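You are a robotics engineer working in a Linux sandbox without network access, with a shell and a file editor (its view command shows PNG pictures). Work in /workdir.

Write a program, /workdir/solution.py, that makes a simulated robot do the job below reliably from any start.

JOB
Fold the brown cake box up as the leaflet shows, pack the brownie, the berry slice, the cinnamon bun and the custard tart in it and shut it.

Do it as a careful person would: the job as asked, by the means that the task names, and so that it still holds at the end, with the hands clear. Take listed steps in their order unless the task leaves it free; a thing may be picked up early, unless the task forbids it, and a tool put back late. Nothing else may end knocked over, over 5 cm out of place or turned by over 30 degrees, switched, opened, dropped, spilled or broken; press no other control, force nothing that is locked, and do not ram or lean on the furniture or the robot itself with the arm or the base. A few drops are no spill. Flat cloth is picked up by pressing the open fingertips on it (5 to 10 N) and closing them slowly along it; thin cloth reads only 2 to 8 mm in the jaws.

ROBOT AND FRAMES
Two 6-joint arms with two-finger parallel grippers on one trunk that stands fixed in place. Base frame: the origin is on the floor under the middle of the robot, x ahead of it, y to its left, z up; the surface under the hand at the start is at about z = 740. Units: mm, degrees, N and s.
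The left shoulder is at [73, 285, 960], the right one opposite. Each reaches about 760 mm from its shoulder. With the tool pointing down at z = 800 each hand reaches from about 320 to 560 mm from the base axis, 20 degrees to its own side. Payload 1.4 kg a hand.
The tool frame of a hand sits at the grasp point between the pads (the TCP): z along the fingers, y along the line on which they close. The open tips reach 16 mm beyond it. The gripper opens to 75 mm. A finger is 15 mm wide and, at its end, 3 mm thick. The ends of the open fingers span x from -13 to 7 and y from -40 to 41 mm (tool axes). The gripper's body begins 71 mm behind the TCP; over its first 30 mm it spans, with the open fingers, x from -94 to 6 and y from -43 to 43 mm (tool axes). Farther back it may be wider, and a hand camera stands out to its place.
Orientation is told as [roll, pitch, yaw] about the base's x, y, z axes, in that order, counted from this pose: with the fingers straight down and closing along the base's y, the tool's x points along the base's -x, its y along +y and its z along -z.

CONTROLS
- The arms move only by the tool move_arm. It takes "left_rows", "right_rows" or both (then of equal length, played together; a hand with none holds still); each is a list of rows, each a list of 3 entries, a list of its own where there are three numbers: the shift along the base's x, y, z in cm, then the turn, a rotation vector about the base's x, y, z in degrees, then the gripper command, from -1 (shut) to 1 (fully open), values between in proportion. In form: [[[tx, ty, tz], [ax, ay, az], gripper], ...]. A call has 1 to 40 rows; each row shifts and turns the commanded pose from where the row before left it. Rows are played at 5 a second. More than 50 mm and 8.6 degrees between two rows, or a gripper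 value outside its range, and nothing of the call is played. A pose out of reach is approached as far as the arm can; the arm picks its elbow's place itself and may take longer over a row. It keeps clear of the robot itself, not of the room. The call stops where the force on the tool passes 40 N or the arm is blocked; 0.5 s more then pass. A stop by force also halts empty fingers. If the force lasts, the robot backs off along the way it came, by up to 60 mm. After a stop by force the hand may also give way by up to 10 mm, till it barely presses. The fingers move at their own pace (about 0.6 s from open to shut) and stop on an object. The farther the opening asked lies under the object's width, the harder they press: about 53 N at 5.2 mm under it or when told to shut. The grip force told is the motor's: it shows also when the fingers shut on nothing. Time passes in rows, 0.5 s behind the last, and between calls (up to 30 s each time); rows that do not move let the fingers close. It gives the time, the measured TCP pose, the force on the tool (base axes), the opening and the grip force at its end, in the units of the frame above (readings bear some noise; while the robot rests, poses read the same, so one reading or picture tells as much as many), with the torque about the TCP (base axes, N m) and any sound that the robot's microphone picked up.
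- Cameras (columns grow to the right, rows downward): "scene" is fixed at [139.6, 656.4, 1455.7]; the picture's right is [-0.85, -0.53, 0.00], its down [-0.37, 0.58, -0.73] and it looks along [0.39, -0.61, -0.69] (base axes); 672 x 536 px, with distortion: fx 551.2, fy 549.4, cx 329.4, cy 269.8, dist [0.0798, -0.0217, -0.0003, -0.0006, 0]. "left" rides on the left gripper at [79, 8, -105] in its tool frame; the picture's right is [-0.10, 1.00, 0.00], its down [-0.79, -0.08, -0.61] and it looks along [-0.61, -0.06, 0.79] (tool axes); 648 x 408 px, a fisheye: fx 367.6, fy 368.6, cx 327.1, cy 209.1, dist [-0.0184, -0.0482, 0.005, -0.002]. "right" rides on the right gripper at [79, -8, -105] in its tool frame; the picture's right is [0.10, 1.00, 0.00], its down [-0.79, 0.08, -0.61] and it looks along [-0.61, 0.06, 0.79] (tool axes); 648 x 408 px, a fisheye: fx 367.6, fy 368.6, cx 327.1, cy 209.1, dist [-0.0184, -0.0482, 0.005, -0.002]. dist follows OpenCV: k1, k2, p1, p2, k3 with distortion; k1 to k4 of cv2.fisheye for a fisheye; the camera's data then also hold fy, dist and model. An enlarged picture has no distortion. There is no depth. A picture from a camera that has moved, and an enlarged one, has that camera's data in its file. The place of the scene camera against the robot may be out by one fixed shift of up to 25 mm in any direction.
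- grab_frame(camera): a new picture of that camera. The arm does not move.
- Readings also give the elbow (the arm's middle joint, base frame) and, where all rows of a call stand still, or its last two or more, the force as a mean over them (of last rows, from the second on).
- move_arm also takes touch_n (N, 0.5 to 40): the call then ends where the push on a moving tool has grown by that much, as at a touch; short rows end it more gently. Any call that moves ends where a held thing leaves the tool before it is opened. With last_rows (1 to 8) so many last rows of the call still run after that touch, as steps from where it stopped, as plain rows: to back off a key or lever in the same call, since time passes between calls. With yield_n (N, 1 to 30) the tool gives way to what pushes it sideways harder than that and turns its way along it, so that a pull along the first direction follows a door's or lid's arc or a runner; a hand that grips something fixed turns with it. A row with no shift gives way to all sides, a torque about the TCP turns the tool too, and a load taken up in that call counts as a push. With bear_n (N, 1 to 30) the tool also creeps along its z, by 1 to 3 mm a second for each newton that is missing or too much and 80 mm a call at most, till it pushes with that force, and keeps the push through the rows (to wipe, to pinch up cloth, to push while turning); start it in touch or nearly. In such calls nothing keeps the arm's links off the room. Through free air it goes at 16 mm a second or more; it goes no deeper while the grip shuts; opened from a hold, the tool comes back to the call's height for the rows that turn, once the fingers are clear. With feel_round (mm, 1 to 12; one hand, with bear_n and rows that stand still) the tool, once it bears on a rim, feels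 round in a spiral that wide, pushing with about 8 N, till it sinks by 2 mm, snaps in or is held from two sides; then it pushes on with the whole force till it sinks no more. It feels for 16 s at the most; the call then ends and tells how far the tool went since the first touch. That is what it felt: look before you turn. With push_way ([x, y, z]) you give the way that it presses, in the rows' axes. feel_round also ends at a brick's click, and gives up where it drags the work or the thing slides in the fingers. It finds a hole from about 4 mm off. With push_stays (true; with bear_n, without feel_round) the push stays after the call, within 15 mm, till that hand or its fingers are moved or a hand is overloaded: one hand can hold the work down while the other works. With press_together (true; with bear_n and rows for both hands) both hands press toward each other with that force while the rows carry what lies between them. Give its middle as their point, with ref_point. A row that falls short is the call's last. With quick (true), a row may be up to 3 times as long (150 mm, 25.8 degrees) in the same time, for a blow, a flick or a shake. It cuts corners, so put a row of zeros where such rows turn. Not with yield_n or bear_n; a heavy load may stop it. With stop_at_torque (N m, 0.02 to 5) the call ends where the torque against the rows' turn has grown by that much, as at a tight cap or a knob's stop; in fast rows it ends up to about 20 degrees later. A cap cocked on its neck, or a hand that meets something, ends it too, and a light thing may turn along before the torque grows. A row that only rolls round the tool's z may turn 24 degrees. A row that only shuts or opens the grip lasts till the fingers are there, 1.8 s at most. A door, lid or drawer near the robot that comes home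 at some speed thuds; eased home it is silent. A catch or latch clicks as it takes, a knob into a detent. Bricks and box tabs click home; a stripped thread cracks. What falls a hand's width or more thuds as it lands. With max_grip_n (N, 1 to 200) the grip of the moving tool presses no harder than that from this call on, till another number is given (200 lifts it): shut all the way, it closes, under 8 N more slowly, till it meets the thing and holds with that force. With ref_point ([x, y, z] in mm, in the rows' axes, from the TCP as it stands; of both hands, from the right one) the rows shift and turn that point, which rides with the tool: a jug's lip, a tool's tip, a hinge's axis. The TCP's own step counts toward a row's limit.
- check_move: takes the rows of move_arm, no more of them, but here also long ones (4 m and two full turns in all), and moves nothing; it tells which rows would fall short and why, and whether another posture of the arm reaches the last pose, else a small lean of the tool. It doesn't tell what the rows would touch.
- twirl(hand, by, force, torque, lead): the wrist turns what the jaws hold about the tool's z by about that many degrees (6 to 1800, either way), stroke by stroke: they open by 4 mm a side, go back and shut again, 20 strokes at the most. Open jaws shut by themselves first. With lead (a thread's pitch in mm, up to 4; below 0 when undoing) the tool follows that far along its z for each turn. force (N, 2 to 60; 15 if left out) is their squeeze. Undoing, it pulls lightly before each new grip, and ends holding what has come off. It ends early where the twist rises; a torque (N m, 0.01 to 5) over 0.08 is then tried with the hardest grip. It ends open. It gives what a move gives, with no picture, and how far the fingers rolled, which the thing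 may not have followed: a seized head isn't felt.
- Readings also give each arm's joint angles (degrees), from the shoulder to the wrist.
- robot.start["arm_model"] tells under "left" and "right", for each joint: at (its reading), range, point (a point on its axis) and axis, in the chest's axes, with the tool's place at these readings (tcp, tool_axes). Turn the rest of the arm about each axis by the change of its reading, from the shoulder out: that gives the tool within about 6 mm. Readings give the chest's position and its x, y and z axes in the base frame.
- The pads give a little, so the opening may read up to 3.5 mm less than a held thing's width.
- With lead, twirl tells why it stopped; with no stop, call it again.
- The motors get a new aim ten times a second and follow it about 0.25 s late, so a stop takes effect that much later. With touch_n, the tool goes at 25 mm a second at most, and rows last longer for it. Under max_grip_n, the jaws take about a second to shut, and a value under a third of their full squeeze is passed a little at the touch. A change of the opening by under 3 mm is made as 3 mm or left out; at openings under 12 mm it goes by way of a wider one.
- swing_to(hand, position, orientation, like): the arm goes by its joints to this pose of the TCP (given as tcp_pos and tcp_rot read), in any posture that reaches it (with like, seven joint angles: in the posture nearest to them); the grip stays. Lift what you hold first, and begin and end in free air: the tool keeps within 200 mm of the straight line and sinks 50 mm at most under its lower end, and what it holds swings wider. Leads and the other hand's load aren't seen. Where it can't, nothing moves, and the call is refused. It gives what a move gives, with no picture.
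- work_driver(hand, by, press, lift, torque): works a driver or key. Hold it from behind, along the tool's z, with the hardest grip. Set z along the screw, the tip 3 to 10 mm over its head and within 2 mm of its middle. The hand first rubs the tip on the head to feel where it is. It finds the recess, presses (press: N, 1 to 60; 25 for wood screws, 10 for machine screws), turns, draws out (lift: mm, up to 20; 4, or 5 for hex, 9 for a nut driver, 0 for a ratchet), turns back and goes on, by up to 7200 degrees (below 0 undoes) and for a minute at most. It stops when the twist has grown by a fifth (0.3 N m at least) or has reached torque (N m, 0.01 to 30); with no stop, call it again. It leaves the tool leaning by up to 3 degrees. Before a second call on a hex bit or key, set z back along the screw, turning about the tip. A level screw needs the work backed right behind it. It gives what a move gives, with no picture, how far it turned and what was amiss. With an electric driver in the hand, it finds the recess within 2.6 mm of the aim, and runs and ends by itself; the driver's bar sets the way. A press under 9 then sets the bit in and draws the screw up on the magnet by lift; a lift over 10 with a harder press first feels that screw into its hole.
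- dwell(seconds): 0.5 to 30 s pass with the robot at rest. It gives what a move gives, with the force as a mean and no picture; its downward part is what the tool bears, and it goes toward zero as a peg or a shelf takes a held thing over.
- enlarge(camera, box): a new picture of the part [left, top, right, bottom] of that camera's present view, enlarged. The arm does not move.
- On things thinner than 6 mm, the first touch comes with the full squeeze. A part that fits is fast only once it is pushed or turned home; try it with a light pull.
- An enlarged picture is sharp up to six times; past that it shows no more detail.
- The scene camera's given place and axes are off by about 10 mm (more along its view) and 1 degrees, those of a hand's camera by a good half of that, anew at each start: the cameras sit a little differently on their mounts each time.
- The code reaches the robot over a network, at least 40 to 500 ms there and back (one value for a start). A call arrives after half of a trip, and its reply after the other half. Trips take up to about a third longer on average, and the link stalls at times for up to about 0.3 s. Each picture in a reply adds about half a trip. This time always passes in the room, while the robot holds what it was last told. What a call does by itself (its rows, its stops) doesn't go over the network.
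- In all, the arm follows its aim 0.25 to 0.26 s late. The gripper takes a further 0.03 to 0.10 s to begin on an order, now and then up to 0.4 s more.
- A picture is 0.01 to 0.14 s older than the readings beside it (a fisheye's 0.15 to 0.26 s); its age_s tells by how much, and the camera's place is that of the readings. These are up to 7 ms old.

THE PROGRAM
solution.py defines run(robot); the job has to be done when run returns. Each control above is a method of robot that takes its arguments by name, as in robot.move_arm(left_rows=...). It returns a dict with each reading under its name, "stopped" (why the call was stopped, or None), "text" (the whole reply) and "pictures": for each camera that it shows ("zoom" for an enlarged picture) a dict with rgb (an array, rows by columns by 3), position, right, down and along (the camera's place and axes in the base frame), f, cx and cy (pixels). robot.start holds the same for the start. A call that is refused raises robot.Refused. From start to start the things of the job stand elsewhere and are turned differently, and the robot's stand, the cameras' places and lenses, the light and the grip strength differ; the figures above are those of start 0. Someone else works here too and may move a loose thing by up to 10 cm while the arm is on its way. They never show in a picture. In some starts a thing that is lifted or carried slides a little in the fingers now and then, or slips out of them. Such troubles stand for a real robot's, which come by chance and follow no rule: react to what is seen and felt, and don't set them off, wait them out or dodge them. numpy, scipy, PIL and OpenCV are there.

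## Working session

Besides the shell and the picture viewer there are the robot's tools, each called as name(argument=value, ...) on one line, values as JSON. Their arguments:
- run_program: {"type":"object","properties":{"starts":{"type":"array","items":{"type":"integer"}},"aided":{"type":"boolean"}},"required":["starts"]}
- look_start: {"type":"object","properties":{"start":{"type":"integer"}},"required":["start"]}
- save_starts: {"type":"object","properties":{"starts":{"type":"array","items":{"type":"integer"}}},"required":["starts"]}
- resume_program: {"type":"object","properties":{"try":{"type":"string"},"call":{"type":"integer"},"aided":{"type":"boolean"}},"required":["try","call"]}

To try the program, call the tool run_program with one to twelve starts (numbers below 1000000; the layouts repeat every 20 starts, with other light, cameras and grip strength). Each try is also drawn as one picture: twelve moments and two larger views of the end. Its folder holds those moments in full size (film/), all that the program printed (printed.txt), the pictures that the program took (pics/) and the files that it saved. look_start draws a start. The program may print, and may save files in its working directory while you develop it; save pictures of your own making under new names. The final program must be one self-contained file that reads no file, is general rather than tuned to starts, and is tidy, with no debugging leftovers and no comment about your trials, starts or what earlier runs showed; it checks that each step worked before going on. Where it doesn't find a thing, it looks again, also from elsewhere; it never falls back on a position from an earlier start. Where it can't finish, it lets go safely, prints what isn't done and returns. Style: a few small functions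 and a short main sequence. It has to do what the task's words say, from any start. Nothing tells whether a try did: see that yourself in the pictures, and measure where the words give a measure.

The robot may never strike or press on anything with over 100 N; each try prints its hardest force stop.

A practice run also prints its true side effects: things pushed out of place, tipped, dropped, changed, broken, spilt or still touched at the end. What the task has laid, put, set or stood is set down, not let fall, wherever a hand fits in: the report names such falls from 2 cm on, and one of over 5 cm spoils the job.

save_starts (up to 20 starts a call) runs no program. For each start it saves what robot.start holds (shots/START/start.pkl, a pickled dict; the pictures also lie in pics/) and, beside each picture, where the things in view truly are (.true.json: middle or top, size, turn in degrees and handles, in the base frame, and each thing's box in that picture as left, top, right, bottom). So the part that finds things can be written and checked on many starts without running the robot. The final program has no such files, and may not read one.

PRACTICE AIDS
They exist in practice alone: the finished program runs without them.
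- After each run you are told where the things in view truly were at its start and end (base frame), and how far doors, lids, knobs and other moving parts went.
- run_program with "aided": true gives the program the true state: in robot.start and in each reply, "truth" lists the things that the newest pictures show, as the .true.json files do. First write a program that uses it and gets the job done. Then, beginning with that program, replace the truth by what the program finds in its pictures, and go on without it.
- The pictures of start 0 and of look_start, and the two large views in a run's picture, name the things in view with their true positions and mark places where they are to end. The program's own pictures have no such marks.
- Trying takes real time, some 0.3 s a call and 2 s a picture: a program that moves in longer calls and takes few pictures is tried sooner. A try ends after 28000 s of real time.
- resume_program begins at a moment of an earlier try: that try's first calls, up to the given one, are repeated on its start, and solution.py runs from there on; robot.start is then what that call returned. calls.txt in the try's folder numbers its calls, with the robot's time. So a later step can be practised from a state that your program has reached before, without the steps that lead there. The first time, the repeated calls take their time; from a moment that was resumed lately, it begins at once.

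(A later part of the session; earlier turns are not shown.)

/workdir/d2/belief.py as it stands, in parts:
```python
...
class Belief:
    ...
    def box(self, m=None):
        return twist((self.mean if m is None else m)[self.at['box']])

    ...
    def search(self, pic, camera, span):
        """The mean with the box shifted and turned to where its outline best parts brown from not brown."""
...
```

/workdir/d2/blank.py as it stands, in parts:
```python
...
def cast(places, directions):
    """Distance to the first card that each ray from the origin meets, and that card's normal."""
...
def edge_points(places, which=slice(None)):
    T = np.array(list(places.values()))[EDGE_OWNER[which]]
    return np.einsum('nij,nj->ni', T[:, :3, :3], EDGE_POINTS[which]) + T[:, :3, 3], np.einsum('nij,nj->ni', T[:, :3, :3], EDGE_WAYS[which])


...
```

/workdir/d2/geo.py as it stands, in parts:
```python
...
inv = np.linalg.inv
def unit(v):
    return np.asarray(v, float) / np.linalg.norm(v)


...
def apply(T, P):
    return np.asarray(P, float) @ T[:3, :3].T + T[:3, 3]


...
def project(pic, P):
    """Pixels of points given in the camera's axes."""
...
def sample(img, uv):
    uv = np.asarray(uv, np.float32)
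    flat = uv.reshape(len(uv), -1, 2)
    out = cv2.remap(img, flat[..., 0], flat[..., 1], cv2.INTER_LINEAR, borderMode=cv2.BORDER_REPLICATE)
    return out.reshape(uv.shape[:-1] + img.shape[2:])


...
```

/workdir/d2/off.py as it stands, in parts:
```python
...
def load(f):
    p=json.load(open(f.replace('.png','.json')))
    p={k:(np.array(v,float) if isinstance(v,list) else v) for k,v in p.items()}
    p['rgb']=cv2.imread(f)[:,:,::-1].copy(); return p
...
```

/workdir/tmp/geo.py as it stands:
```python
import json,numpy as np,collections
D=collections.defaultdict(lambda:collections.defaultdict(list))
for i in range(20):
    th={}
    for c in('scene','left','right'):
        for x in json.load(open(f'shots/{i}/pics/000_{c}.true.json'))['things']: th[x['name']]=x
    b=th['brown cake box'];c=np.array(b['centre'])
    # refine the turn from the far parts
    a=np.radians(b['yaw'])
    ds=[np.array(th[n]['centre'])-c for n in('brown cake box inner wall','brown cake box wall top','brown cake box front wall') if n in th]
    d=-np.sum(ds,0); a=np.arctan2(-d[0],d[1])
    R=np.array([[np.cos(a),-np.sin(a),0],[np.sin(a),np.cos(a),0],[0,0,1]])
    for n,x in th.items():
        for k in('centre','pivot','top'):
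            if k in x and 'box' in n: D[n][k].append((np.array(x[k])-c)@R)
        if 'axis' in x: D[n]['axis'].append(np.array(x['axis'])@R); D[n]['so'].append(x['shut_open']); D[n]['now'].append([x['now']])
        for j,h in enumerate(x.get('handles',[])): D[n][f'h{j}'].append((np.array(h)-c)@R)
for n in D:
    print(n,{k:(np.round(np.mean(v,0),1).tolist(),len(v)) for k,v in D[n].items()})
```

```bash
cd /workdir/d2 && cat eye.py belief.py
```

```text
# ---------------------------------------------------------------- seeing

FINGER = [np.array([[6, 22.3, -46], [6.3, 17.8, -36], [5.3, 7.75, -9], [6.4, 2.8, 14]]), np.array([[6.5, 2, 15.3], [6.5, 0.8, 15.3]]),
          np.array([[4.5, 0, 16], [-5, 0, 16], [-18, 0.1, 2], [-37.3, 1.3, -20]])]


def prepare(pic):
    """Adds a picture's brightness and its brownness."""
    rgb = cv2.GaussianBlur(pic['rgb'].astype(np.float32), (0, 0), 0.8)
    pic['grey'], pic['brown'] = rgb.mean(2), rgb[..., 0] - rgb[..., 2]
    pic['clear'] = np.ones(rgb.shape[:2], bool)
    return pic


def finger_outline(width):
    parts = [along(line, step) for line, step in zip(FINGER, (3, 0.3, 2.5))]
    P, ways = np.vstack([p[0] for p in parts]) + [0, width / 2, 0], np.vstack([p[1] for p in parts])
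    return np.vstack([P, P * [1, -1, 1]]), np.vstack([-ways, ways * [1, -1, 1]])


def solve(residuals, x, information, rounds=2, soft=1.0):
    """Robust Gauss-Newton steps on residuals(x), with x expected near zero; gives x and its information."""
    for _ in range(rounds):
        r = residuals(x)
        J = np.column_stack([(residuals(x + d) - r) * 100 for d in np.eye(len(x)) / 100])
        step = np.zeros(len(x))
        for _ in range(6):
            w = 1 / (1 + ((r + J @ step) / soft)**2)
            H = J.T * w @ J * GRAIN / soft**2 + information
            step = -np.linalg.solve(H, J.T @ (w * r) * GRAIN / soft**2 + information @ x)
        x = x + step
    return x, H


GRAIN = 0.3


def camera_in_hand(pic, mount, width):
    """Where the camera truly sits in the tool's frame, from the fingers' outline; and the share of it that was found."""
    P, ways = finger_outline(width)

    def seen(x):
        T = inv(mount @ twist(x))
        return image_normals(pic, apply(T, P), ways @ T[:3, :3].T)

    n = seen(np.zeros(6))[1]
    shifts = np.stack(np.meshgrid(*[np.arange(-21, 22, 1.5)] * 3), -1).reshape(-1, 3)
    uv, light = project(pic, apply(inv(mount), P[::2]) - shifts[:, None]), np.log(cv2.GaussianBlur(pic['grey'], (0, 0), 1.5) + 10)
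    contrast = np.clip(sample(light, uv + 3 * n[::2]) - sample(light, uv - 3 * n[::2]), -0.5, 0.5).sum(1)
    x = np.r_[shifts[contrast.argmax()], 0, 0, 0]
    for reach in (6, 4, 3):
        (uv, n), s = seen(x), np.arange(-reach - 1, reach + 2.0)
        profile = sample(pic['grey'], uv[:, None] + s[:, None] * n[:, None])
        offset, height = best_step(profile[:, 2:] - profile[:, :-2], s[1:-1])
        goal, good = uv + offset[:, None] * n, height > 8
        x, _ = solve(lambda x: ((seen(x)[0] - goal) * n).sum(1)[good], x, np.diag(1 / np.array([8, 8, 8, 0.4, 0.4, 0.4])**2), soft=reach / 10)
    return mount @ twist(x), np.mean(good & (np.abs(((seen(x)[0] - goal) * n).sum(1)) < 0.7))


def hide_gripper(pic, mount, width):
    """Marks the part of a hand camera's picture that its own gripper covers."""
    covered = np.zeros(pic['grey'].shape, np.uint8)
    finger = np.vstack([FINGER[0], FINGER[2], [[-80, 0, -68], [7, 0, -72], [7, 25, -72], [7, 25, -58]]]) + [0, width / 2, 0]
    palm = np.array([[x, y, z] for x, z in ((9, -66), (9, -100), (-90, -70)) for y in np.linspace(-45, 45, 7)])
    for part in (finger, finger * [1, -1, 1], palm):
        cv2.fillConvexPoly(covered, cv2.convexHull(project(pic, apply(inv(mount), part)).astype(np.int32)), 1)
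    pic['clear'] = cv2.dilate(covered, np.ones((7, 7), np.uint8)) == 0


def find_edges(pic, places, reach):
    """Looks across each of the box's expected edges for the real one: index, pixel found, normal; and how many were sought."""
    i, uv, n, outline = visible_edges(pic, places)
    if reach > 12:
        i, uv, n, outline = i[outline], uv[outline], n[outline], outline[outline]
    if not len(i):
        return i, uv, n, 0
    s = np.arange(-reach - 3, reach + 4.0)
    at = uv[:, None] + s[:, None] * n[:, None]
    grey, brown = (sum(sample(pic[k], at + d * n[:, None, ::-1] * [1, -1]) for d in (-1.5, 0, 1.5)) / 3 for k in ('grey', 'brown'))
    tint, before, after = brown / (grey + 10), slice(0, -6), slice(6, None)
    drop = (brown[:, 2:-4] - brown[:, 4:-2]) * (tint[:, before] > 0.25) * (tint[:, after] < 0.25) * (grey[:, after] > 0.5 * grey[:, before])
    change = np.abs(grey[:, 2:-4] - grey[:, 4:-2]) * (tint[:, before] > 0.25) * (tint[:, after] > 0.25)
    offset, height = best_step(np.where(outline[:, None], drop, change), s[3:-3])
    goal = uv + offset[:, None] * n
    good = (height > 5) & (sample(pic['clear'].astype(np.float32), goal)[:] > 0.9)
    return i[good], goal[good], n[good], len(i)


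# ---------------------------------------------------------------- what is known

CREASES = [name for name in PANELS if name != 'floor' and name[0] != 'tab']
SLACK = np.array([1.3, 1.3, 1.3, 0.3, 0.3, 0.3])
TABLE = 740.0


class Belief:
    """One Gaussian over the errors of the arms and the scene camera, the box's place and its crease angles."""

    def __init__(self):
        spreads = {'box': [150, 150, 4, 0.2, 0.2, 30], 'scene': [15, 15, 15, 1, 1, 1], **{name: [0.05] for name in CREASES}}
        for hand in SIDE:
            spreads[hand], spreads[hand, 'slack'] = [1, 1, 1, 2, 2, 2, 5, 5, 3], SLACK
        ends = np.cumsum([len(s) for s in spreads.values()])
        self.at = {name: np.arange(end - len(s), end) for (name, s), end in zip(spreads.items(), ends)}
        self.mean, self.cov = np.zeros(ends[-1]), np.diag(np.concatenate(list(spreads.values()))**2)
        self.mean[self.at['box'][:3]] = 380, 120, TABLE

    def box(self, m=None):
        return twist((self.mean if m is None else m)[self.at['box']])

    def angles(self, m=None):
        return {name: (self.mean if m is None else m)[self.at[name][0]] for name in CREASES}

    def spread(self, name):
        return np.sqrt(np.diag(self.cov)[self.at[name]])

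    def error(self, hand, q):
        """The matrix that gives, from the mean, how far the tool truly lies from its reading at these joint angles."""
        T, points, axes = chain(hand, q)
        A = np.zeros((6, len(self.mean)))
        shift = np.vstack([np.radians(np.cross(axes, T[:3, 3] - points)), np.eye(3)])
        A[:, self.at[hand]] = np.hstack([shift @ T[:3, :3], np.vstack([axes, np.zeros((3, 3))]) @ T[:3, :3]]).T
        A[:, self.at[hand, 'slack']] = np.eye(6)
        return A

    def loosen(self, name, spread, keep=1.0):
        i = self.at[name]
        self.mean[i] *= keep
        self.cov[i] *= keep
        self.cov[:, i] *= keep
        self.cov[i, i] += np.square(spread)

    def expect(self, crease, angle, spread):
        self.loosen(crease, spread, keep=0)
        self.mean[self.at[crease]] = angle

    def places(self, m, camera):
        T = inv(camera(m)) @ self.box(m)
        return {name: T @ place for name, place in folded(self.angles(m)).items()}

    def fit(self, pic, camera, start, reaches):
        """Fits the box's edges to a picture; camera(mean) is its pose. Gives mean, covariance, edges matched and sought."""
        x, H = start - self.mean, inv(self.cov)
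        for reach in reaches:
            i, goal, n, sought = find_edges(pic, self.places(self.mean + x, camera), reach)

            def residuals(x):
                return ((project(pic, edge_points(self.places(self.mean + x, camera), i)[0]) - goal) * n).sum(1)

            if len(i) < 10:
                return self.mean, self.cov, 0, max(sought, 1)
            x, H = solve(residuals, x, inv(self.cov), rounds=1, soft=max(reach / 5, 0.7))
        return self.mean + x, inv(H), int((np.abs(residuals(x)) < 1.2).sum()), sought

    def search(self, pic, camera, span):
        """The mean with the box shifted and turned to where its outline best parts brown from not brown."""
        places = folded(self.angles())
        P = np.vstack([apply(places[name], np.c_[np.mean(PANELS[name][3], 0) * 0.25 + np.array(PANELS[name][3]) * 0.75, np.full(len(PANELS[name][3]), CARD)]) for name in ['floor'] + CREASES])
        brown = cv2.GaussianBlur((pic['brown'] > 0.25 * (pic['grey'] + 10)).astype(np.float32), (0, 0), 3)
        unknown = ~pic['clear'] | (pic['grey'] < 0.45 * np.median(pic['grey'][brown > 0.5])) if brown.max() > 0.5 else pic['clear']
        score = np.pad(np.where(unknown, 0.6, brown), 1, constant_values=0.6).astype(np.float32)
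        shifts = np.stack(np.meshgrid(*[np.arange(-span, span + 1, 10.0)] * 2, [0]), -1).reshape(-1, 3)
        view, best = inv(camera(self.mean)), (-1, None)
        for turn in range(-48, 49, 4):
            m = self.mean.copy()
            m[self.at['box'][5]] += turn
            fits = sample(score, project(pic, apply(view, apply(self.box(m), P) + shifts[:, None])) + 1).mean(1)
            m[self.at['box'][:3]] += shifts[fits.argmax()]
            best = max(best, (fits.max(), m), key=lambda b: b[0])
        return best[1]
```

```bash
cd /workdir/d2 && cat rig.py dbg.py off.py mk.sh; cat ../dev/kin.py; cat ../tmp/t3.py
```

```text
# ---------------------------------------------------------------- the robot

TIP = np.array([0, 0, 16.0])


class Trouble(Exception):
    """A step did not work."""


class Rig:
    """The robot, moved by where its hands truly are."""

    def __init__(self, robot):
        self.robot, self.last, self.belief = robot, robot.start, Belief()
        self.command = {hand: self.reading(hand) for hand in SIDE}
        self.opening = {hand: 75.0 for hand in SIDE}
        self.told = {hand: inv(self.reading(hand)) @ camera_pose(robot.start['pictures'][hand]) for hand in SIDE}
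        self.mount, self.looked_from = {}, dict(self.command)

    def reading(self, hand):
        return pose(self.last[hand + '_tcp_pos'], Rotation.from_euler('xyz', self.last[hand + '_tcp_rot'], degrees=True).as_matrix() @ DOWN)

    def joints(self, hand):
        return np.delete(np.array(self.last[hand + '_joint angles'], float), 2)

    def width(self, hand):
        return min(75.0, self.last[hand + '_width'])

    def tool(self, hand):
        """Where the tool truly is."""
        return self.reading(hand) @ twist(self.belief.error(hand, self.joints(hand)) @ self.belief.mean)

    def joints_for(self, hand, T):
        q = ik(hand, T)
        for _ in range(2):
            if np.isnan(q[0]):
                raise Trouble(f'the {hand} hand cannot reach {T[:3, 3].round()}')
            q = ik(hand, T @ inv(twist(self.belief.error(hand, q) @ self.belief.mean)))
        if np.isnan(q[0]):
            raise Trouble(f'the {hand} hand cannot reach {T[:3, 3].round()}')
        return q

    def aim(self, hand, T, force=None, at=TIP):
        """The pose to command so that the soft arm comes to T, pushing with that force at that point of the tool."""
        q = self.joints_for(hand, T)
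        return fk(hand, q if force is None else q + torques(hand, q, force, at) / STIFFNESS)

    def rows(self, hand, way, step, turn):
        """Rows that lead through a list of (commanded pose, opening)."""
        rows = []
        for T, opening in way:
            shift = T[:3, 3] - self.command[hand][:3, 3]
            spin = untwist(T @ inv(self.command[hand]))[3:]
            n = int(max(np.linalg.norm(shift) / step, np.linalg.norm(spin) / turn)) + 1
            rows += [[(shift / n / 10).tolist(), (spin / n).tolist(), float(np.clip(opening / 37.5 - 1, -1, 1))]] * n
            self.command[hand], self.opening[hand] = T, opening
        return rows

    def play(self, ways, step=40, turn=8, wait=0, **options):
        """Moves one hand or both along their ways; false if that was stopped or fell short."""
        rows = {hand: self.rows(hand, way, step, turn) for hand, way in ways.items()}
        count = max(map(len, rows.values())) + wait
        for r in rows.values():
            r += [[[0, 0, 0], [0, 0, 0], r[-1][2]]] * (count - len(r))
        for i in range(0, count, 40):
            self.last = self.robot.move_arm(**{hand + '_rows': r[i:i + 40] for hand, r in rows.items()}, **options)
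            note(self, ways)
            if self.last['stopped'] or 'out of reach' in self.last['text']:
                self.command.update({hand: self.reading(hand) for hand in ways})
                return False
        return True

    def go(self, hand, T, opening=None, force=None, at=TIP, **options):
        return self.play({hand: [(self.aim(hand, T, force, at), self.opening[hand] if opening is None else opening)]}, **options)

    def grip(self, hand, opening, **options):
        return self.play({hand: [(self.command[hand], opening)]}, **options)

    def settle(self, hand, T, within=0.8):
        """Takes up what the joints' friction leaves of a move through free air."""
        for _ in range(4):
            if np.linalg.norm(apply(self.tool(hand), TIP) - apply(T, TIP)) < within:
                break
            q = ik(hand, self.command[hand]) + self.joints_for(hand, T) - ik(hand, self.reading(hand))
            if np.isnan(q[0]) or not self.play({hand: [(fk(hand, q), self.opening[hand])]}):
                break

    def swing(self, hand, T, opening=None):
        """Goes to a pose by turning all joints evenly."""
        q0, q1 = self.joints(hand), self.joints_for(hand, T)
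        n = int(np.abs((q1 - q0) / [4.5, 4.5, 5, 7, 7, 7]).max()) + 1
        return self.play({hand: [(fk(hand, q0 + (q1 - q0) * (i + 1) / n), self.opening[hand] if opening is None else opening) for i in range(n)]}, step=48, turn=8.4)

    def picture(self, name):
        """A new picture, and the function that gives its camera's true pose from the belief's mean."""
        self.last = self.robot.grab_frame(camera=name)
        pic = prepare(self.last['pictures'][name])
        if name == 'scene':
            return pic, lambda m: camera_pose(pic) @ twist(m[self.belief.at['scene']])
        if name not in self.mount:
            self.mount[name], share = camera_in_hand(pic, self.told[name], self.width(name))
            print('mount', name, untwist(inv(self.told[name]) @ self.mount[name]), share)
        hide_gripper(pic, self.mount[name], self.width(name))
        read, error = camera_pose(pic) @ inv(self.told[name]), self.belief.error(name, self.joints(name))
        moved = untwist(inv(self.looked_from[name]) @ read)
        keep = 0.9 * np.exp(-np.linalg.norm(moved / [150, 150, 150, 40, 40, 40]))
        self.belief.loosen((name, 'slack'), SLACK * np.sqrt(1 - keep**2), keep)
        self.looked_from[name] = read
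        return pic, lambda m: read @ twist(error @ m) @ self.mount[name]

    def look(self, name, shifted=2.0, span=0):
        """Brings the belief up to date with a picture of the box, which may have shifted by about that much."""
        pic, camera = self.picture(name)
        belief = self.belief
        belief.loosen('box', np.array([1, 1, 0, 0, 0, 0.4]) * shifted)
        start = belief.search(pic, camera, span) if span else belief.mean
        mean, cov, matched, sought = belief.fit(pic, camera, start, (40, 25, 12, 6, 3) if span or shifted > 4 else (20, 12, 6, 3))
        good = matched > 30 and matched > 0.5 * sought
        if good:
            belief.mean, belief.cov = mean, cov
        noted(self, name, pic, camera, mean, matched, sought)
        return good


import pickle
np.set_printoptions(precision=1, suppress=True, linewidth=200)
LOG = []
TRUE = {}
NAMES = {'front wall': 'front', 'wall top': 'rim', 'inner wall': 'inner', 'back wall': 'back', 'lid': 'lid', 'lid flap': 'tuck'}
for _n, _s in (('left', -1), ('right', 1)):
    NAMES.update({_n + ' side': ('side', _s), _n + ' front ear': ('ear', _s, -1), _n + ' back ear': ('ear', _s, 1), _n + ' lid wing': ('wing', _s)})
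def short(k): return k if isinstance(k, str) else k[0] + ''.join('-+'[s > 0] for s in k[1:])
def take(r):
    for t in r.get('truth') or []:
        n = t['name'].replace('brown cake box', '').strip()
        TRUE[NAMES.get(n, n or 'box')] = t
def tang(k): return TRUE.get(k, {}).get('now', np.nan)
def tstr(r=None):
    if r: take(r)
    b = TRUE.get('box', {})
    return 'T[%s %s%s %s]' % (' '.join('%.0f' % v for v in b.get('centre', [])), b.get('yaw'), ' tilt%s' % b['tilt'] if b.get('tilt') else '', ' '.join('%s=%.0f' % (short(k), t['now']) for k, t in TRUE.items() if abs(t.get('now', 0)) > .7))
def bstr(b, m=None):
    x = (b.mean if m is None else m)[b.at['box']]
    return 'B[%.0f %.0f %.1f %.1f %s]' % (*x[:3], x[5], ' '.join('%s=%.0f' % (short(k), a) for k, a in b.angles(m).items() if abs(a) > .7))
def note(rig, ways):
    take(rig.last)
    odd = [l[:160] for l in rig.last['text'].split('\n') if not l.startswith(('left_', 'right_', 'chest', 'clock', 'stops so')) and 'joints allow' not in l]
    if odd: print('  ! %.0f' % rig.last['clock'], odd)
    LOG.append({'r': {k: v for k, v in rig.last.items() if k != 'pictures'}, 'cmd': dict(rig.command)})
def noted(rig, name, pic, camera, mean, matched, sought):
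    take(rig.last)
    im = pic['rgb'].copy()
    i, uv, n, outline = visible_edges(pic, rig.belief.places(mean, camera))
    for p, o in zip(uv, outline): cv2.circle(im, tuple((p * 8).astype(int).tolist()), 8, (0, 255, 255) if o else (255, 0, 0), -1, cv2.LINE_AA, 3)
    k = len(LOG); cv2.imwrite('v%03d_%s.jpg' % (k, name), im[:, :, ::-1])
    LOG.append({'r': {k: v for k, v in rig.last.items() if k != 'pictures'}, 'pic': {k: v for k, v in pic.items() if k not in ('grey', 'brown', 'clear')}, 'cam': name, 'mean': mean, 'cov': rig.belief.cov.copy(), 'mount': dict(rig.mount), 'told': rig.told, 'true': dict(TRUE)})
    if VERBOSE: print('  v%03d %s %d/%d' % (k, name, matched, sought), bstr(rig.belief, mean), tstr())
VERBOSE = True
def tips(rig, h):
    T = inv(rig.belief.box()) @ rig.tool(h); w = rig.width(h)
    return np.round(apply(T, [[0, -w / 2, 16], [0, w / 2, 16]]), 1)
def say(rig, h, what=''):
    r = rig.last
    print(what, '%.0fs' % r['clock'], h[0], *tips(rig, h), 'w%.1f/%.0fN' % (r[h + '_width'], r[h + '_gripper_force']), 'F', np.round(-np.array(r[h + '_ft_force']) @ rig.belief.box()[:3, :3]), tstr())
def run(robot):
    take(robot.start)
    rig = Rig(robot)
    try: trial(rig)
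    finally: pickle.dump(LOG, open('log.pkl', 'wb'))
import json,pickle,os,sys,time
_d='/workdir/d2'
for _f in os.environ.get('MODS','geo').split(): exec(open(f'{_d}/{_f}.py').read())
np.set_printoptions(precision=2,suppress=True,linewidth=170)
def load(f):
    p=json.load(open(f.replace('.png','.json')))
    p={k:(np.array(v,float) if isinstance(v,list) else v) for k,v in p.items()}
    p['rgb']=cv2.imread(f)[:,:,::-1].copy(); return p
def save(f,rgb): cv2.imwrite(f,np.ascontiguousarray(rgb[:,:,::-1]))
def start(i):
    s=pickle.load(open(f'/workdir/shots/{i}/start.pkl','rb')); th={}
    for c in('scene','left','right'):
        for x in json.load(open(f'/workdir/shots/{i}/pics/000_{c}.true.json'))['things']: th[x['name'].replace('brown cake box','').strip()]=x
    return s,th
def sheet(ims,cols,f,scale=1):
    ims=[cv2.resize(i,None,fx=scale,fy=scale,interpolation=cv2.INTER_AREA) if scale!=1 else i for i in ims]
    h=max(i.shape[0] for i in ims);w=max(i.shape[1] for i in ims)
    W=np.full((h*((len(ims)+cols-1)//cols),w*cols,3),255,np.uint8)
    for k,i in enumerate(ims): W[k//cols*h:k//cols*h+i.shape[0],k%cols*w:k%cols*w+i.shape[1]]=i if i.ndim==3 else i[...,None]
    save(f,W)
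def dots(im,uv,col=(0,255,255),r=1):
    for p in uv:
        if np.all(np.abs(p)<5000): cv2.circle(im,tuple((p*8).astype(int).tolist()),int(r*8),col,-1,cv2.LINE_AA,3)
    return im
def tool_of(r,h): return pose(r[h+'_tcp_pos'],Rotation.from_euler('xyz',r[h+'_tcp_rot'],degrees=True).as_matrix()@DOWN)
#!/bin/bash
cd /workdir/d2; cat geo.py arm.py blank.py eye.py belief.py rig.py "$@" dbg.py > ../solution.py; python3 -m py_compile ../solution.py
SIDE = {'left': 1, 'right': -1}
Q_LO = np.array([-148, -88, 2, -88, 2, -118.0]); Q_HI = np.array([173, 118, 175, 88, 178, 118.0])
def ik(hand, p, R):
    """Joint angles (6) and the points shoulder, elbow, wrist joint, wrist centre; None if out of reach."""
    s = SIDE[hand]; base = np.array([60.0, 300.0 * s, 960.0])
    W = p + R @ [-44.0, 0, -166.3]
    az = np.arctan2(W[1] - base[1], W[0] - base[0])
    e = np.array([np.cos(az), np.sin(az), 0]); n = np.array([-e[1], e[0], 0]); z = R[:, 2]
    pitch = np.arctan2(-z[2], z @ e); d = np.cos(pitch) * e + [0, 0, -np.sin(pitch)]
    b = np.arcsin(np.clip(z @ n, -1, 1))
    J = W - 74 * d; S = base + 20 * e
    r, h = (J - S) @ e, J[2] - S[2]; L1, L2, D = 264.0, np.hypot(245, 60), np.hypot(r, h)
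    if D > L1 + L2 - 1: return None
    a1 = np.arctan2(h, r) + np.arccos((L1**2 + D**2 - L2**2) / (2 * L1 * D))
    E = S + L1 * (np.cos(a1) * e + [0, 0, np.sin(a1)])
    a2 = np.arctan2((J - E)[2], (J - E) @ e) - np.arctan2(60, 245)
    up = np.cross(d, n); y0 = np.cos(b) * n - np.sin(b) * d
    roll = np.arctan2(R[:, 1] @ up, R[:, 1] @ y0)
    q = np.degrees([-s * az, np.pi / 2 - a1, a1 - a2, pitch + a2, np.pi / 2 + s * b, -s * roll])
    return q, np.array([S, E, J, W])
def margin(hand,p,R):
    r=ik(hand,p,R)
    return -99 if r is None else min((r[0]-Q_LO).min(),(Q_HI-r[0]).min())
def unit(v): return np.asarray(v, float) / np.linalg.norm(v)
def rotm(axis, deg): return Rot.from_rotvec(unit(axis) * deg, degrees=True).as_matrix()
def aim(heading, tilt, yaw):
    """Tool turned by yaw about the vertical, then leaning so that its fingers point toward heading."""
    h = np.radians(heading)
    return rotm([np.sin(h), -np.cos(h), 0], tilt) @ rotm([0, 0, 1], yaw) @ DOWN
def hand_balls(hand, w):
    b = []
    for s in (-1, 1):
        y = s * w / 2
        b += [[0, y + s * 1.5, 12, 5], [-6, y + s * 2.5, 0, 9], [-8, y + s * 4, -18, 12], [-6, y + s * 9, -40, 14], [-30, y + s * 7, -38, 13],
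              [-8, y + s * 11, -60, 16], [-38, y + s * 10, -60, 15], [-70, y + s * 8, -64, 14]]
        b += [[x, s * 28, -88, 24] for x in (-12, -45, -78)]
    b += [[-44, 0, z, 33] for z in (-115, -145, -170)] + [[-88, 0, -115, 22], [79, 8 * SIDE[hand], -108, 22], [45, 0, -125, 12], [12, 0, -135, 12]]
    return np.array(b, float)
def balls(hand, p, R, w=0):
    r = ik(hand, p, R)
    if r is None: return None
    S, E, J, W = r[1]; b = hand_balls(hand, w); b[:, :3] = b[:, :3] @ R.T + p
    d = unit(W - J); n = unit(np.cross([0, 0, 1], E + J - 2 * S)); up = np.cross(d, n)
    arm = [[*(W + 45 * up), 36], [*(W + 25 * up - 35 * d), 34], [*J, 40]] + [[*(E + (J - E) * t), 42] for t in (0, .2, .4, .6, .8)] + [[*(S + (E - S) * t), 42] for t in (.3, .55, .8)]
    return np.vstack([b, arm])
def gap(a, b):
    return (np.linalg.norm(a[:, None, :3] - b[None, :, :3], axis=2) - a[:, None, 3] - b[None, :, 3]).min()
def fk(hand, q):
    s = SIDE[hand]; q = np.radians(q); up = np.array([0, 0, 1.0])
    e = np.array([np.cos(q[0]), -s * np.sin(q[0]), 0]); n = np.cross(up, e)
    way = lambda a: np.cos(a) * e + np.sin(a) * up
    a1 = np.pi / 2 - q[1]; a2 = a1 - q[2]; d = way(a2 - q[3]); b = s * (q[4] - np.pi / 2)
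    W = np.array([60.0, 300.0 * s, 960.0]) + 20 * e + 264 * way(a1) + 245 * way(a2) + 60 * way(a2 + np.pi / 2) + 74 * d
    z = np.cos(b) * d + np.sin(b) * n
    y = np.cos(q[5]) * (np.cos(b) * n - np.sin(b) * d) - s * np.sin(q[5]) * np.cross(d, n)
    R = np.column_stack([np.cross(y, z), y, z])
    return W + R @ [44.0, 0, 166.3], R
def box_gap(b, lo, hi):
    return (np.linalg.norm(np.maximum(0, np.maximum(np.array(lo) - b[:, :3], b[:, :3] - hi)), axis=1) - b[:, 3]).min()
def chest_gap(b): return box_gap(b[:-3], [-100, -440, 780], [160, 440, 838])
def jacobian(hand, q, tip=(0, 0, 16)):
    """Shift (mm) of a point of the tool and turn (degrees) of the tool for a degree of each joint."""
    p0, R0 = fk(hand, q); J = np.zeros((6, 6))
    for i in range(6):
        p, R = fk(hand, q + 0.01 * np.eye(6)[i])
        J[:, i] = np.r_[p + R @ tip - p0 - R0 @ tip, Rot.from_matrix(R @ R0.T).as_rotvec(degrees=True)] * 100
    return J
def joints(reply, hand): return np.delete(np.array(reply[hand + '_joint angles'], float), 2)
STIFF = np.array([4, 6, 6, 0.35, 0.33, 0.2])
def pressing(hand, p, R, force, tip=(0, 0, 16)):
    """The pose to command so that the soft arm, held at (p, R), pushes with this force at that point of the tool."""
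    q = ik(hand, p, R)[0]
    return fk(hand, q + np.degrees(jacobian(hand, q, tip)[:3].T @ np.asarray(force, float)) / 1000 / STIFF)
import os; os.environ['MODS']='geo arm blank eye belief rig dbg'
exec(open('d2/off.py').read())
os.chdir('tmp'); VERBOSE=False
class Fake:
    def __init__(s,st): s.start=st
    def grab_frame(s,camera): return s.start
for i in range(20):
    s,th=start(i); rig=Rig(Fake(s)); t=time.time()
    a=rig.look('left',span=250); b1=bstr(rig.belief); b=rig.look('scene',shifted=0,span=0) 
    print(i,a,b1,b,bstr(rig.belief),th['']['centre'],th['']['yaw'],'%.1f'%(time.time()-t))
```

View /workdir/start0/pics/000_scene.png

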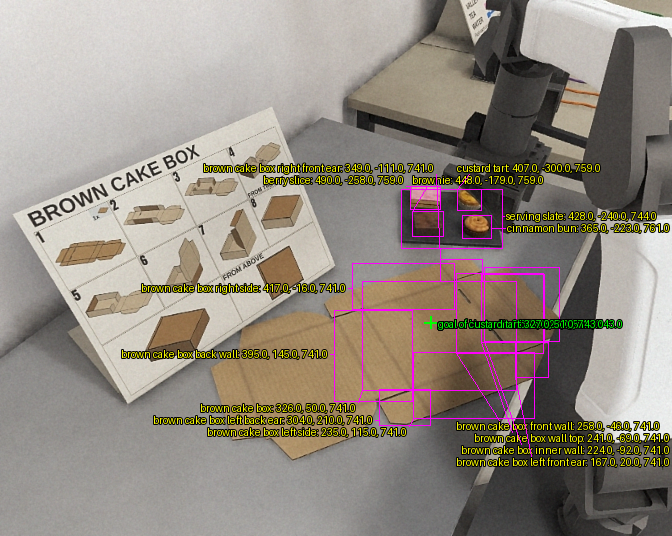

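View /workdir/start0/pics/000_left.png

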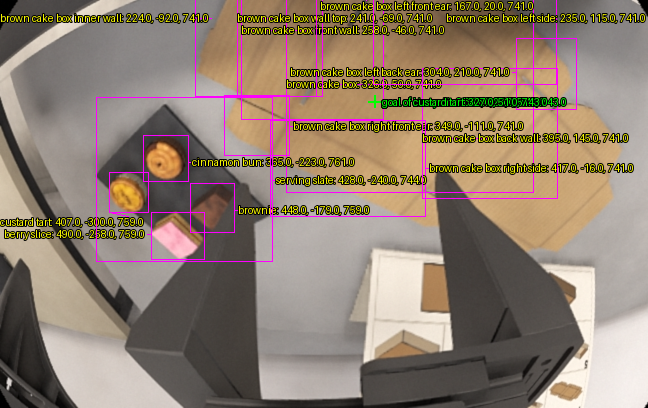

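```bash
cd /workdir && cat dev/e6.py; cat shots/0/pics/000_scene.true.json | python3 -m json.tool | head -150; ls runs runs/018*
```

```text
np.set_printoptions(precision=1,suppress=True)
def run(robot):
    rig=Rig(robot); h='right'; Z=np.array([0,0,1.0])
    rig.go('left',rig.cmd['left'][0]+[0,300,0])
    def trial(yo,lean,sq,tilts,W,first=False,dt=0):
        T=truth(rig.last)['']
        c=np.array(T['centre']);a=T['yaw'];c[2]=740
        Rb=rotm([0,0,1],a); B=lambda u,v,z:c+Rb@[u,v,z]
        e=Rb[:,0]
        R0=aim(0,0,a+90); sg=np.sign(R0[:,1]@e)
        # yo>0: the +x edge of the outer pad is nearer the card; lean>0: +x corner lowest
        ax=rotm(np.cross(R0[:,0],-e),yo)@R0[:,0]; R0=rotm(np.cross(R0[:,0],-e),yo)@rotm(np.cross(R0[:,0],-Z),lean)@R0
        Rt=lambda t:rotm(ax*np.sign(ax@np.cross(e,Z)),t)@R0
        X=7*np.sign(lean)
        def tips():
            p,R=rig.pose(h); w=rig.last[h+'_width']
            return [np.round(((p+R@[X,s*sg*w/2,16]-c)@Rb),1) for s in (-1,1)]
        def put(which,P,t,w,F=(0,0,0),**kw):
            R=Rt(t); tip=np.array([X,which*sg*w/2,16]); p=B(*P)-R@tip
            p,R=pressing(h,p,R,Rb@F,tip); rig.go(h,p,R,w,**kw)
        if first: rig.transit(h,B(115,0,100),Rt(-8),72)
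        put(1,(148,0,30),-10,W); put(1,(148,0,-12),-10,W,step=6); z0=tips()[1][2]+.5
        put(1,(148,0,z0),-10,W);put(1,(124,0,z0),-10,W,(-1,0,0),step=5)
        o=tips()[1]; y=sg*Rt(-4.4+dt)[:,1]@Rb
        for w in W-np.arange(5)*3:
            put(0,o*[1,1,0]-y*w/2*[1,1,0]-[2,0,-z0-1],-4.4+dt,w,(0,0,-30),hold=2)
            if rig.last[h+'_gripper_force']>3: break
        w=rig.last[h+'_width']-sq
        if rig.w[h]-w>1.5: 
            rig.go(h,w=rig.w[h]-3,hold=2)
        w=rig.w[h]
        i=tips()[0]; i[2]=z0+3; out=[]
        print('trial',yo,lean,sq,'w',w,rig.last[h+'_width'],'grip',rig.last[h+'_gripper_force'],np.round(rig.last[h+'_moment']@Rb[:,1],2),np.round(rig.last[h+'_ft_force'][2]),end=' -> ')
        for t in tilts:
            put(-1,i,t,w,(0,0,-25),turn=5)
            if tilts.count(t)>1: rig.last=robot.dwell(seconds=3)
            A=truth(rig.last).get('right side',{}).get('now',-1)
            print('t%.0f:%.0f(%.0f)'%(t,A,rig.last[h+'_gripper_force']),end=' ')
            if A<1: break
        if A>1: robot.grab_frame(camera=h)
        rig.go(h,w=75,hold=2); put(-1,i+[0,0,40],t,75); print(tstr(rig.last))
        if truth(rig.last).get('right side',{}).get('now',0)>3: print(tstr(robot.dwell(seconds=10))); return True
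        # drag the blank back
        put(-1,(0,0,30),8,75);put(-1,(0,0,z0+3),8,75,(0,0,-6),step=8);put(-1,(290-c[0]+12,0,z0+3),8,75,(0,0,-6),step=8);put(-1,(12,0,30),8,75)
    tl=(-3,0,2,4,6,8,11,14,18,22,26,30,35,40)
    for k,(yo,lean,sq,dt,W) in enumerate([(0,0,1,-2,66),(0,25,1,-1,66),(0,-25,1,-1,66),(0,40,1,-1,66),(0,-38,1,-1,66),(25,25,1,-1,66)]):
        if trial(yo,lean,sq,tl,W,k==0,dt): break
    dump()
{
    "time_s": 0.0,
    "things": [
        {
            "name": "brown cake box",
            "centre": [
                326.0,
                50.0,
                741.0
            ],
            "size": [
                173.0,
                183.0,
                3.0
            ],
            "yaw": -36.0,
            "tilt": 0,
            "foot_top_z": [
                740.0,
                743.0
            ],
            "box": [
                362,
                281,
                516,
                390
            ]
        },
        {
            "name": "brownie",
            "centre": [
                448.0,
                -179.0,
                759.0
            ],
            "size": [
                52.0,
                52.0,
                22.0
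            ],
            "yaw": -60.0,
            "tilt": 0,
            "foot_top_z": [
                748.0,
                770.0
            ],
            "box": [
                412,
                211,
                443,
                236
            ]
        },
        {
            "name": "brown cake box inside",
            "top": [
                327.0,
                51.0,
                743.0
            ],
            "size": [
                146.0,
                146.0
            ],
            "yaw": -36.0
        },
        {
            "name": "berry slice",
            "centre": [
                490.0,
                -258.0,
                759.0
            ],
            "size": [
                46.0,
                58.0,
                22.0
            ],
            "yaw": -66.0,
            "tilt": 0,
            "foot_top_z": [
                748.0,
                770.0
            ],
            "box": [
                410,
                186,
                440,
                209
            ]
        },
        {
            "name": "cinnamon bun",
            "centre": [
                365.0,
                -223.0,
                761.0
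            ],
            "size": [
                54.0,
                54.0,
                27.0
            ],
            "yaw": -43.0,
            "tilt": 0,
            "foot_top_z": [
                748.0,
                775.0
            ],
            "box": [
                462,
                215,
                491,
                238
            ]
        },
        {
            "name": "custard tart",
            "centre": [
                407.0,
                -300.0,
                759.0
            ],
            "size": [
                54.0,
                54.0,
                22.0
            ],
            "yaw": -63.0,
            "tilt": 0,
            "foot_top_z": [
                748.0,
                770.0
            ],
            "box": [
                457,
                189,
                481,
                210
            ]
        },
        {
            "name": "brown cake box front wall",
            "centre": [
                258.0,
                -46.0,
                741.0
            ],
            "moves": "turns",
            "axis": [
runs:
002_start0
003_start2
004_start1
005_start1
006_start3
007_start3
008_start3
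009_start3
010_start8
011_start10
012_start1
012_start21
013_start23
013_start3
014_start23
015_start23
016_start23
017_start23
018_start23

runs/018_start23:
calls.txt
film
film.png
pics
printed.txt
solution.py
```

```bash
cd /workdir && ls runs/002_start0/pics runs/003_start2/pics runs/012_start21/pics | head -80; python3 -c "
import json
d=json.load(open('shots/0/pics/000_scene.true.json'))
for t in d['things']: print(json.dumps(t))
"
```

```text
runs/002_start0/pics:
000_left.json
000_left.png
000_right.json
000_right.png
000_scene.json
000_scene.png
001_zoom.json
001_zoom.png
002_zoom.json
002_zoom.png
003_zoom.json
003_zoom.png
004_zoom.json
004_zoom.png
005_zoom.json
005_zoom.png
006_zoom.json
006_zoom.png
007_zoom.json
007_zoom.png
008_zoom.json
008_zoom.png
009_zoom.json
009_zoom.png
010_zoom.json
010_zoom.png

runs/003_start2/pics:
000_left.json
000_left.png
000_right.json
000_right.png
000_scene.json
000_scene.png
002_zoom.json
002_zoom.png
003_zoom.json
003_zoom.png
004_zoom.json
004_zoom.png
005_zoom.json
005_zoom.png
006_zoom.json
006_zoom.png
007_zoom.json
007_zoom.png
010_zoom.json
010_zoom.png
011_zoom.json
011_zoom.png
012_right.json
012_right.png
014_zoom.json
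014_zoom.png
015_zoom.json
015_zoom.png
016_right.json
016_right.png
019_zoom.json
019_zoom.png
020_zoom.json
020_zoom.png
021_right.json
021_right.png
023_zoom.json
023_zoom.png
024_zoom.json
024_zoom.png
025_right.json
025_right.png
028_zoom.json
028_zoom.png
029_zoom.json
029_zoom.png
030_right.json
030_right.png

runs/012_start21/pics:
000_left.json
{"name": "brown cake box", "centre": [326.0, 50.0, 741.0], "size": [173.0, 183.0, 3.0], "yaw": -36.0, "tilt": 0, "foot_top_z": [740.0, 743.0], "box": [362, 281, 516, 390]}
{"name": "brownie", "centre": [448.0, -179.0, 759.0], "size": [52.0, 52.0, 22.0], "yaw": -60.0, "tilt": 0, "foot_top_z": [748.0, 770.0], "box": [412, 211, 443, 236]}
{"name": "brown cake box inside", "top": [327.0, 51.0, 743.0], "size": [146.0, 146.0], "yaw": -36.0}
{"name": "berry slice", "centre": [490.0, -258.0, 759.0], "size": [46.0, 58.0, 22.0], "yaw": -66.0, "tilt": 0, "foot_top_z": [748.0, 770.0], "box": [410, 186, 440, 209]}
{"name": "cinnamon bun", "centre": [365.0, -223.0, 761.0], "size": [54.0, 54.0, 27.0], "yaw": -43.0, "tilt": 0, "foot_top_z": [748.0, 775.0], "box": [462, 215, 491, 238]}
{"name": "custard tart", "centre": [407.0, -300.0, 759.0], "size": [54.0, 54.0, 22.0], "yaw": -63.0, "tilt": 0, "foot_top_z": [748.0, 770.0], "box": [457, 189, 481, 210]}
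{"name": "brown cake box front wall", "centre": [258.0, -46.0, 741.0], "moves": "turns", "axis": [-0.81, 0.58, 0.0], "pivot": [273.0, -25.0, 741.0], "now": -0.0, "shut_open": [90.0, 0.0], "box": [456, 273, 543, 353]}
{"name": "brown cake box wall top", "centre": [241.0, -69.0, 741.0], "moves": "turns", "axis": [-0.81, 0.58, 0.0], "pivot": [243.0, -66.0, 741.0], "now": -0.0, "shut_open": [90.0, 0.0], "box": [481, 274, 544, 342]}
{"name": "brown cake box inner wall", "centre": [224.0, -92.0, 741.0], "handles": [[214.0, -106.0, 741.0]], "moves": "turns", "axis": [-0.81, 0.58, 0.0], "pivot": [239.0, -72.0, 741.0], "now": 0.0, "shut_open": [90.0, 0.0], "box": [484, 267, 559, 341]}
{"name": "brown cake box left front ear", "centre": [167.0, 20.0, 741.0], "handles": [[162.0, -5.0, 741.0]], "moves": "turns", "axis": [-0.81, 0.58, 0.0], "pivot": [183.0, 44.0, 741.0], "now": -0.0, "shut_open": [90.0, 0.0], "box": [515, 342, 548, 377]}
{"name": "brown cake box left side", "centre": [235.0, 115.0, 741.0], "moves": "turns", "axis": [0.58, 0.81, 0.0], "pivot": [256.0, 100.0, 741.0], "now": 0.0, "shut_open": [90.0, 0.0], "box": [413, 352, 534, 418]}
{"name": "brown cake box right front ear", "centre": [349.0, -111.0, 741.0], "handles": [[332.0, -127.0, 741.0]], "moves": "turns", "axis": [-0.81, 0.58, 0.0], "pivot": [366.0, -88.0, 741.0], "now": -0.0, "shut_open": [90.0, 0.0], "box": [440, 259, 482, 281]}
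{"name": "brown cake box right side", "centre": [417.0, -16.0, 741.0], "moves": "turns", "axis": [-0.58, -0.81, 0.0], "pivot": [397.0, -1.0, 741.0], "now": 0.0, "shut_open": [90.0, 0.0], "box": [352, 263, 454, 309]}
{"name": "serving slate", "centre": [428.0, -240.0, 744.0], "size": [170.0, 190.0, 8.0], "yaw": -63.0, "tilt": 0, "foot_top_z": [740.0, 748.0], "box": [401, 189, 502, 248]}
{"name": "brown cake box back wall", "centre": [395.0, 145.0, 741.0], "moves": "turns", "axis": [0.81, -0.58, 0.0], "pivot": [380.0, 124.0, 741.0], "now": -0.0, "shut_open": [90.0, 0.0], "box": [334, 310, 412, 401]}
{"name": "brown cake box left back ear", "centre": [304.0, 210.0, 741.0], "handles": [[325.0, 222.0, 741.0]], "moves": "turns", "axis": [0.81, -0.58, 0.0], "pivot": [286.0, 187.0, 741.0], "now": 0.0, "shut_open": [90.0, 0.0], "box": [379, 389, 430, 425]}
```

View /workdir/runs/018_start23/film.png

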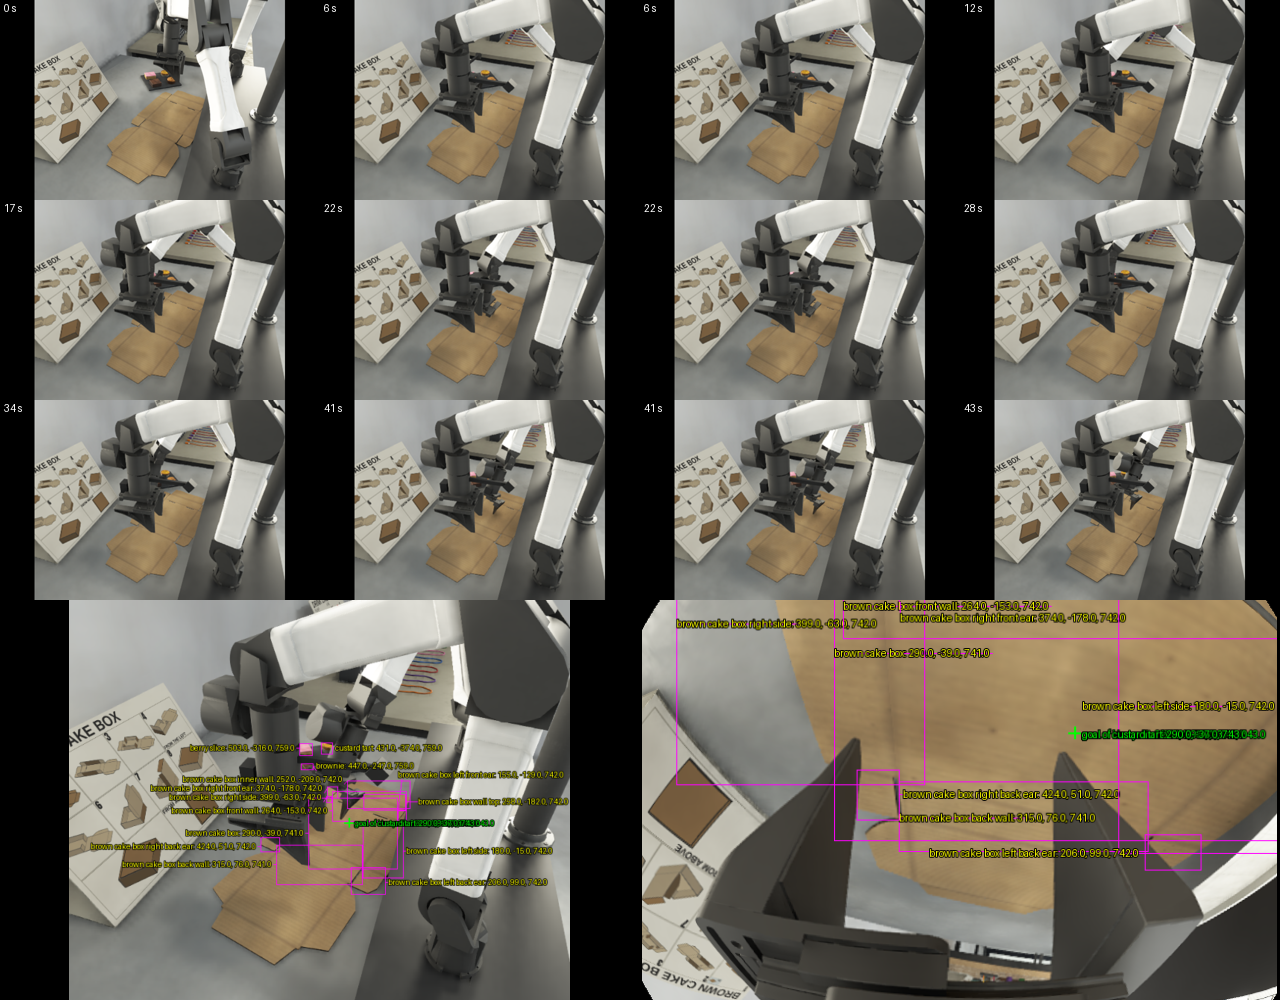

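```bash
cd /workdir && python3 - <<'EOF'
s=open('d2/belief.py').read()
i=s.index("    def search(")
s=s[:i]+'''    def search(self, pic, camera, span):
        """The mean with the box shifted and turned to where its outline best parts brown from not brown."""
        places, view = self.places(self.mean, camera), inv(camera(self.mean))
        P, ways = edge_points(places, slice(None, None, 9))
        P = np.vstack([P + s * unit(np.cross(ways, P)) for s in (-11, 11)])
        card = np.isfinite(cast(places, unit(P))[0])
        P, weight = apply(inv(places['floor']), P), np.where(card, 1 / card.sum(), -0.7 / (~card).sum())
        tint = pic['brown'] / (pic['grey'] + 10)
        score = np.where(pic['clear'], np.where((tint > 0.25) & (tint < 0.9), 1, -1), 0).astype(np.float32)
        score = np.pad(cv2.GaussianBlur(score, (0, 0), 3), 1)
        shifts = np.stack(np.meshgrid(*[np.arange(-span, span + 1, 10.0)] * 2, [0]), -1).reshape(-1, 3)
        best = (-np.inf, None)
        for turn in range(-48, 49, 4):
            m = self.mean.copy()
            m[self.at['box'][5]] += turn
            fits = sample(score, project(pic, apply(view, apply(self.box(m), P) + shifts[:, None])) + 1) @ weight
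            m[self.at['box'][:3]] += shifts[fits.argmax()]
            best = max(best, (fits.max(), m), key=lambda b: b[0])
        return best[1]
'''
open('d2/belief.py','w').write(s)
s=open('d2/geo.py').read()
s=s.replace("return np.asarray(v, float) / np.linalg.norm(v)","return np.asarray(v, float) / (np.linalg.norm(v, axis=-1, keepdims=True) + 1e-12)")
open('d2/geo.py','w').write(s)
EOF
python3 tmp/t3.py | grep -v mount
```

```text
0 True B[349 49 741.1 -35.0 ] True B[345 51 742.7 -34.9 ] [326.0, 50.0, 741.0] -36.0 3.1
1 True B[341 47 739.7 5.5 ] True B[339 46 739.9 4.7 ] [342.0, 42.0, 741.0] 4.0 2.9
2 True B[468 118 739.9 16.3 ] True B[467 116 740.3 15.9 ] [469.0, 113.0, 741.0] 15.0 3.0
3 True B[278 -30 739.9 -16.4 ] True B[281 -30 740.1 -13.8 ] [283.0, -35.0, 741.0] -13.0 3.2
4 True B[316 143 741.3 22.8 ] True B[316 144 741.6 22.8 ] [300.0, 149.0, 741.0] 22.0 2.9
5 True B[432 240 740.2 -0.4 ] True B[431 242 740.5 1.4 ] [423.0, 240.0, 741.0] 2.0 3.2
6 True B[373 295 739.8 -21.3 ] True B[374 292 740.4 -22.8 ] [374.0, 293.0, 741.0] -22.0 3.1
7 True B[458 48 740.4 -0.6 ] True B[457 41 739.9 -2.3 ] [458.0, 45.0, 741.0] -2.0 3.2
8 True B[430 243 740.5 -11.3 ] True B[428 246 740.8 -10.4 ] [421.0, 246.0, 741.0] -10.0 3.3
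9 True B[372 198 739.9 15.5 ] True B[367 200 740.7 17.8 ] [364.0, 199.0, 741.0] 18.0 2.9
10 True B[369 161 740.2 1.4 ] True B[368 162 740.5 2.0 ] [368.0, 164.0, 741.0] 2.0 3.1
11 True B[291 138 740.7 -12.3 ] True B[290 137 740.5 -10.4 ] [282.0, 141.0, 741.0] -10.0 3.3
12 True B[399 192 740.2 -7.0 ] True B[402 187 740.3 -8.3 ] [398.0, 190.0, 741.0] -8.0 3.1
13 True B[445 237 741.2 24.4 ] True B[442 243 741.2 26.5 ] [431.0, 239.0, 741.0] 26.0 2.9
14 True B[431 109 741.6 28.3 ] True B[426 118 742.0 32.2 ] [407.0, 114.0, 741.0] 32.0 3.4
15 True B[398 178 739.3 10.3 ] True B[400 182 740.9 8.9 ] [407.0, 178.0, 741.0] 9.0 3.4
16 True B[342 136 740.3 -15.9 ] True B[348 132 741.3 -19.4 ] [338.0, 130.0, 741.0] -20.0 3.4
17 True B[437 271 740.2 -24.6 ] True B[438 270 740.2 -24.7 ] [431.0, 277.0, 741.0] -25.0 3.2
18 True B[381 253 740.8 9.0 ] True B[381 253 741.6 7.6 ] [376.0, 256.0, 741.0] 8.0 3.4
19 True B[421 144 739.7 23.7 ] True B[421 157 739.5 28.1 ] [423.0, 152.0, 741.0] 28.0 3.6
```

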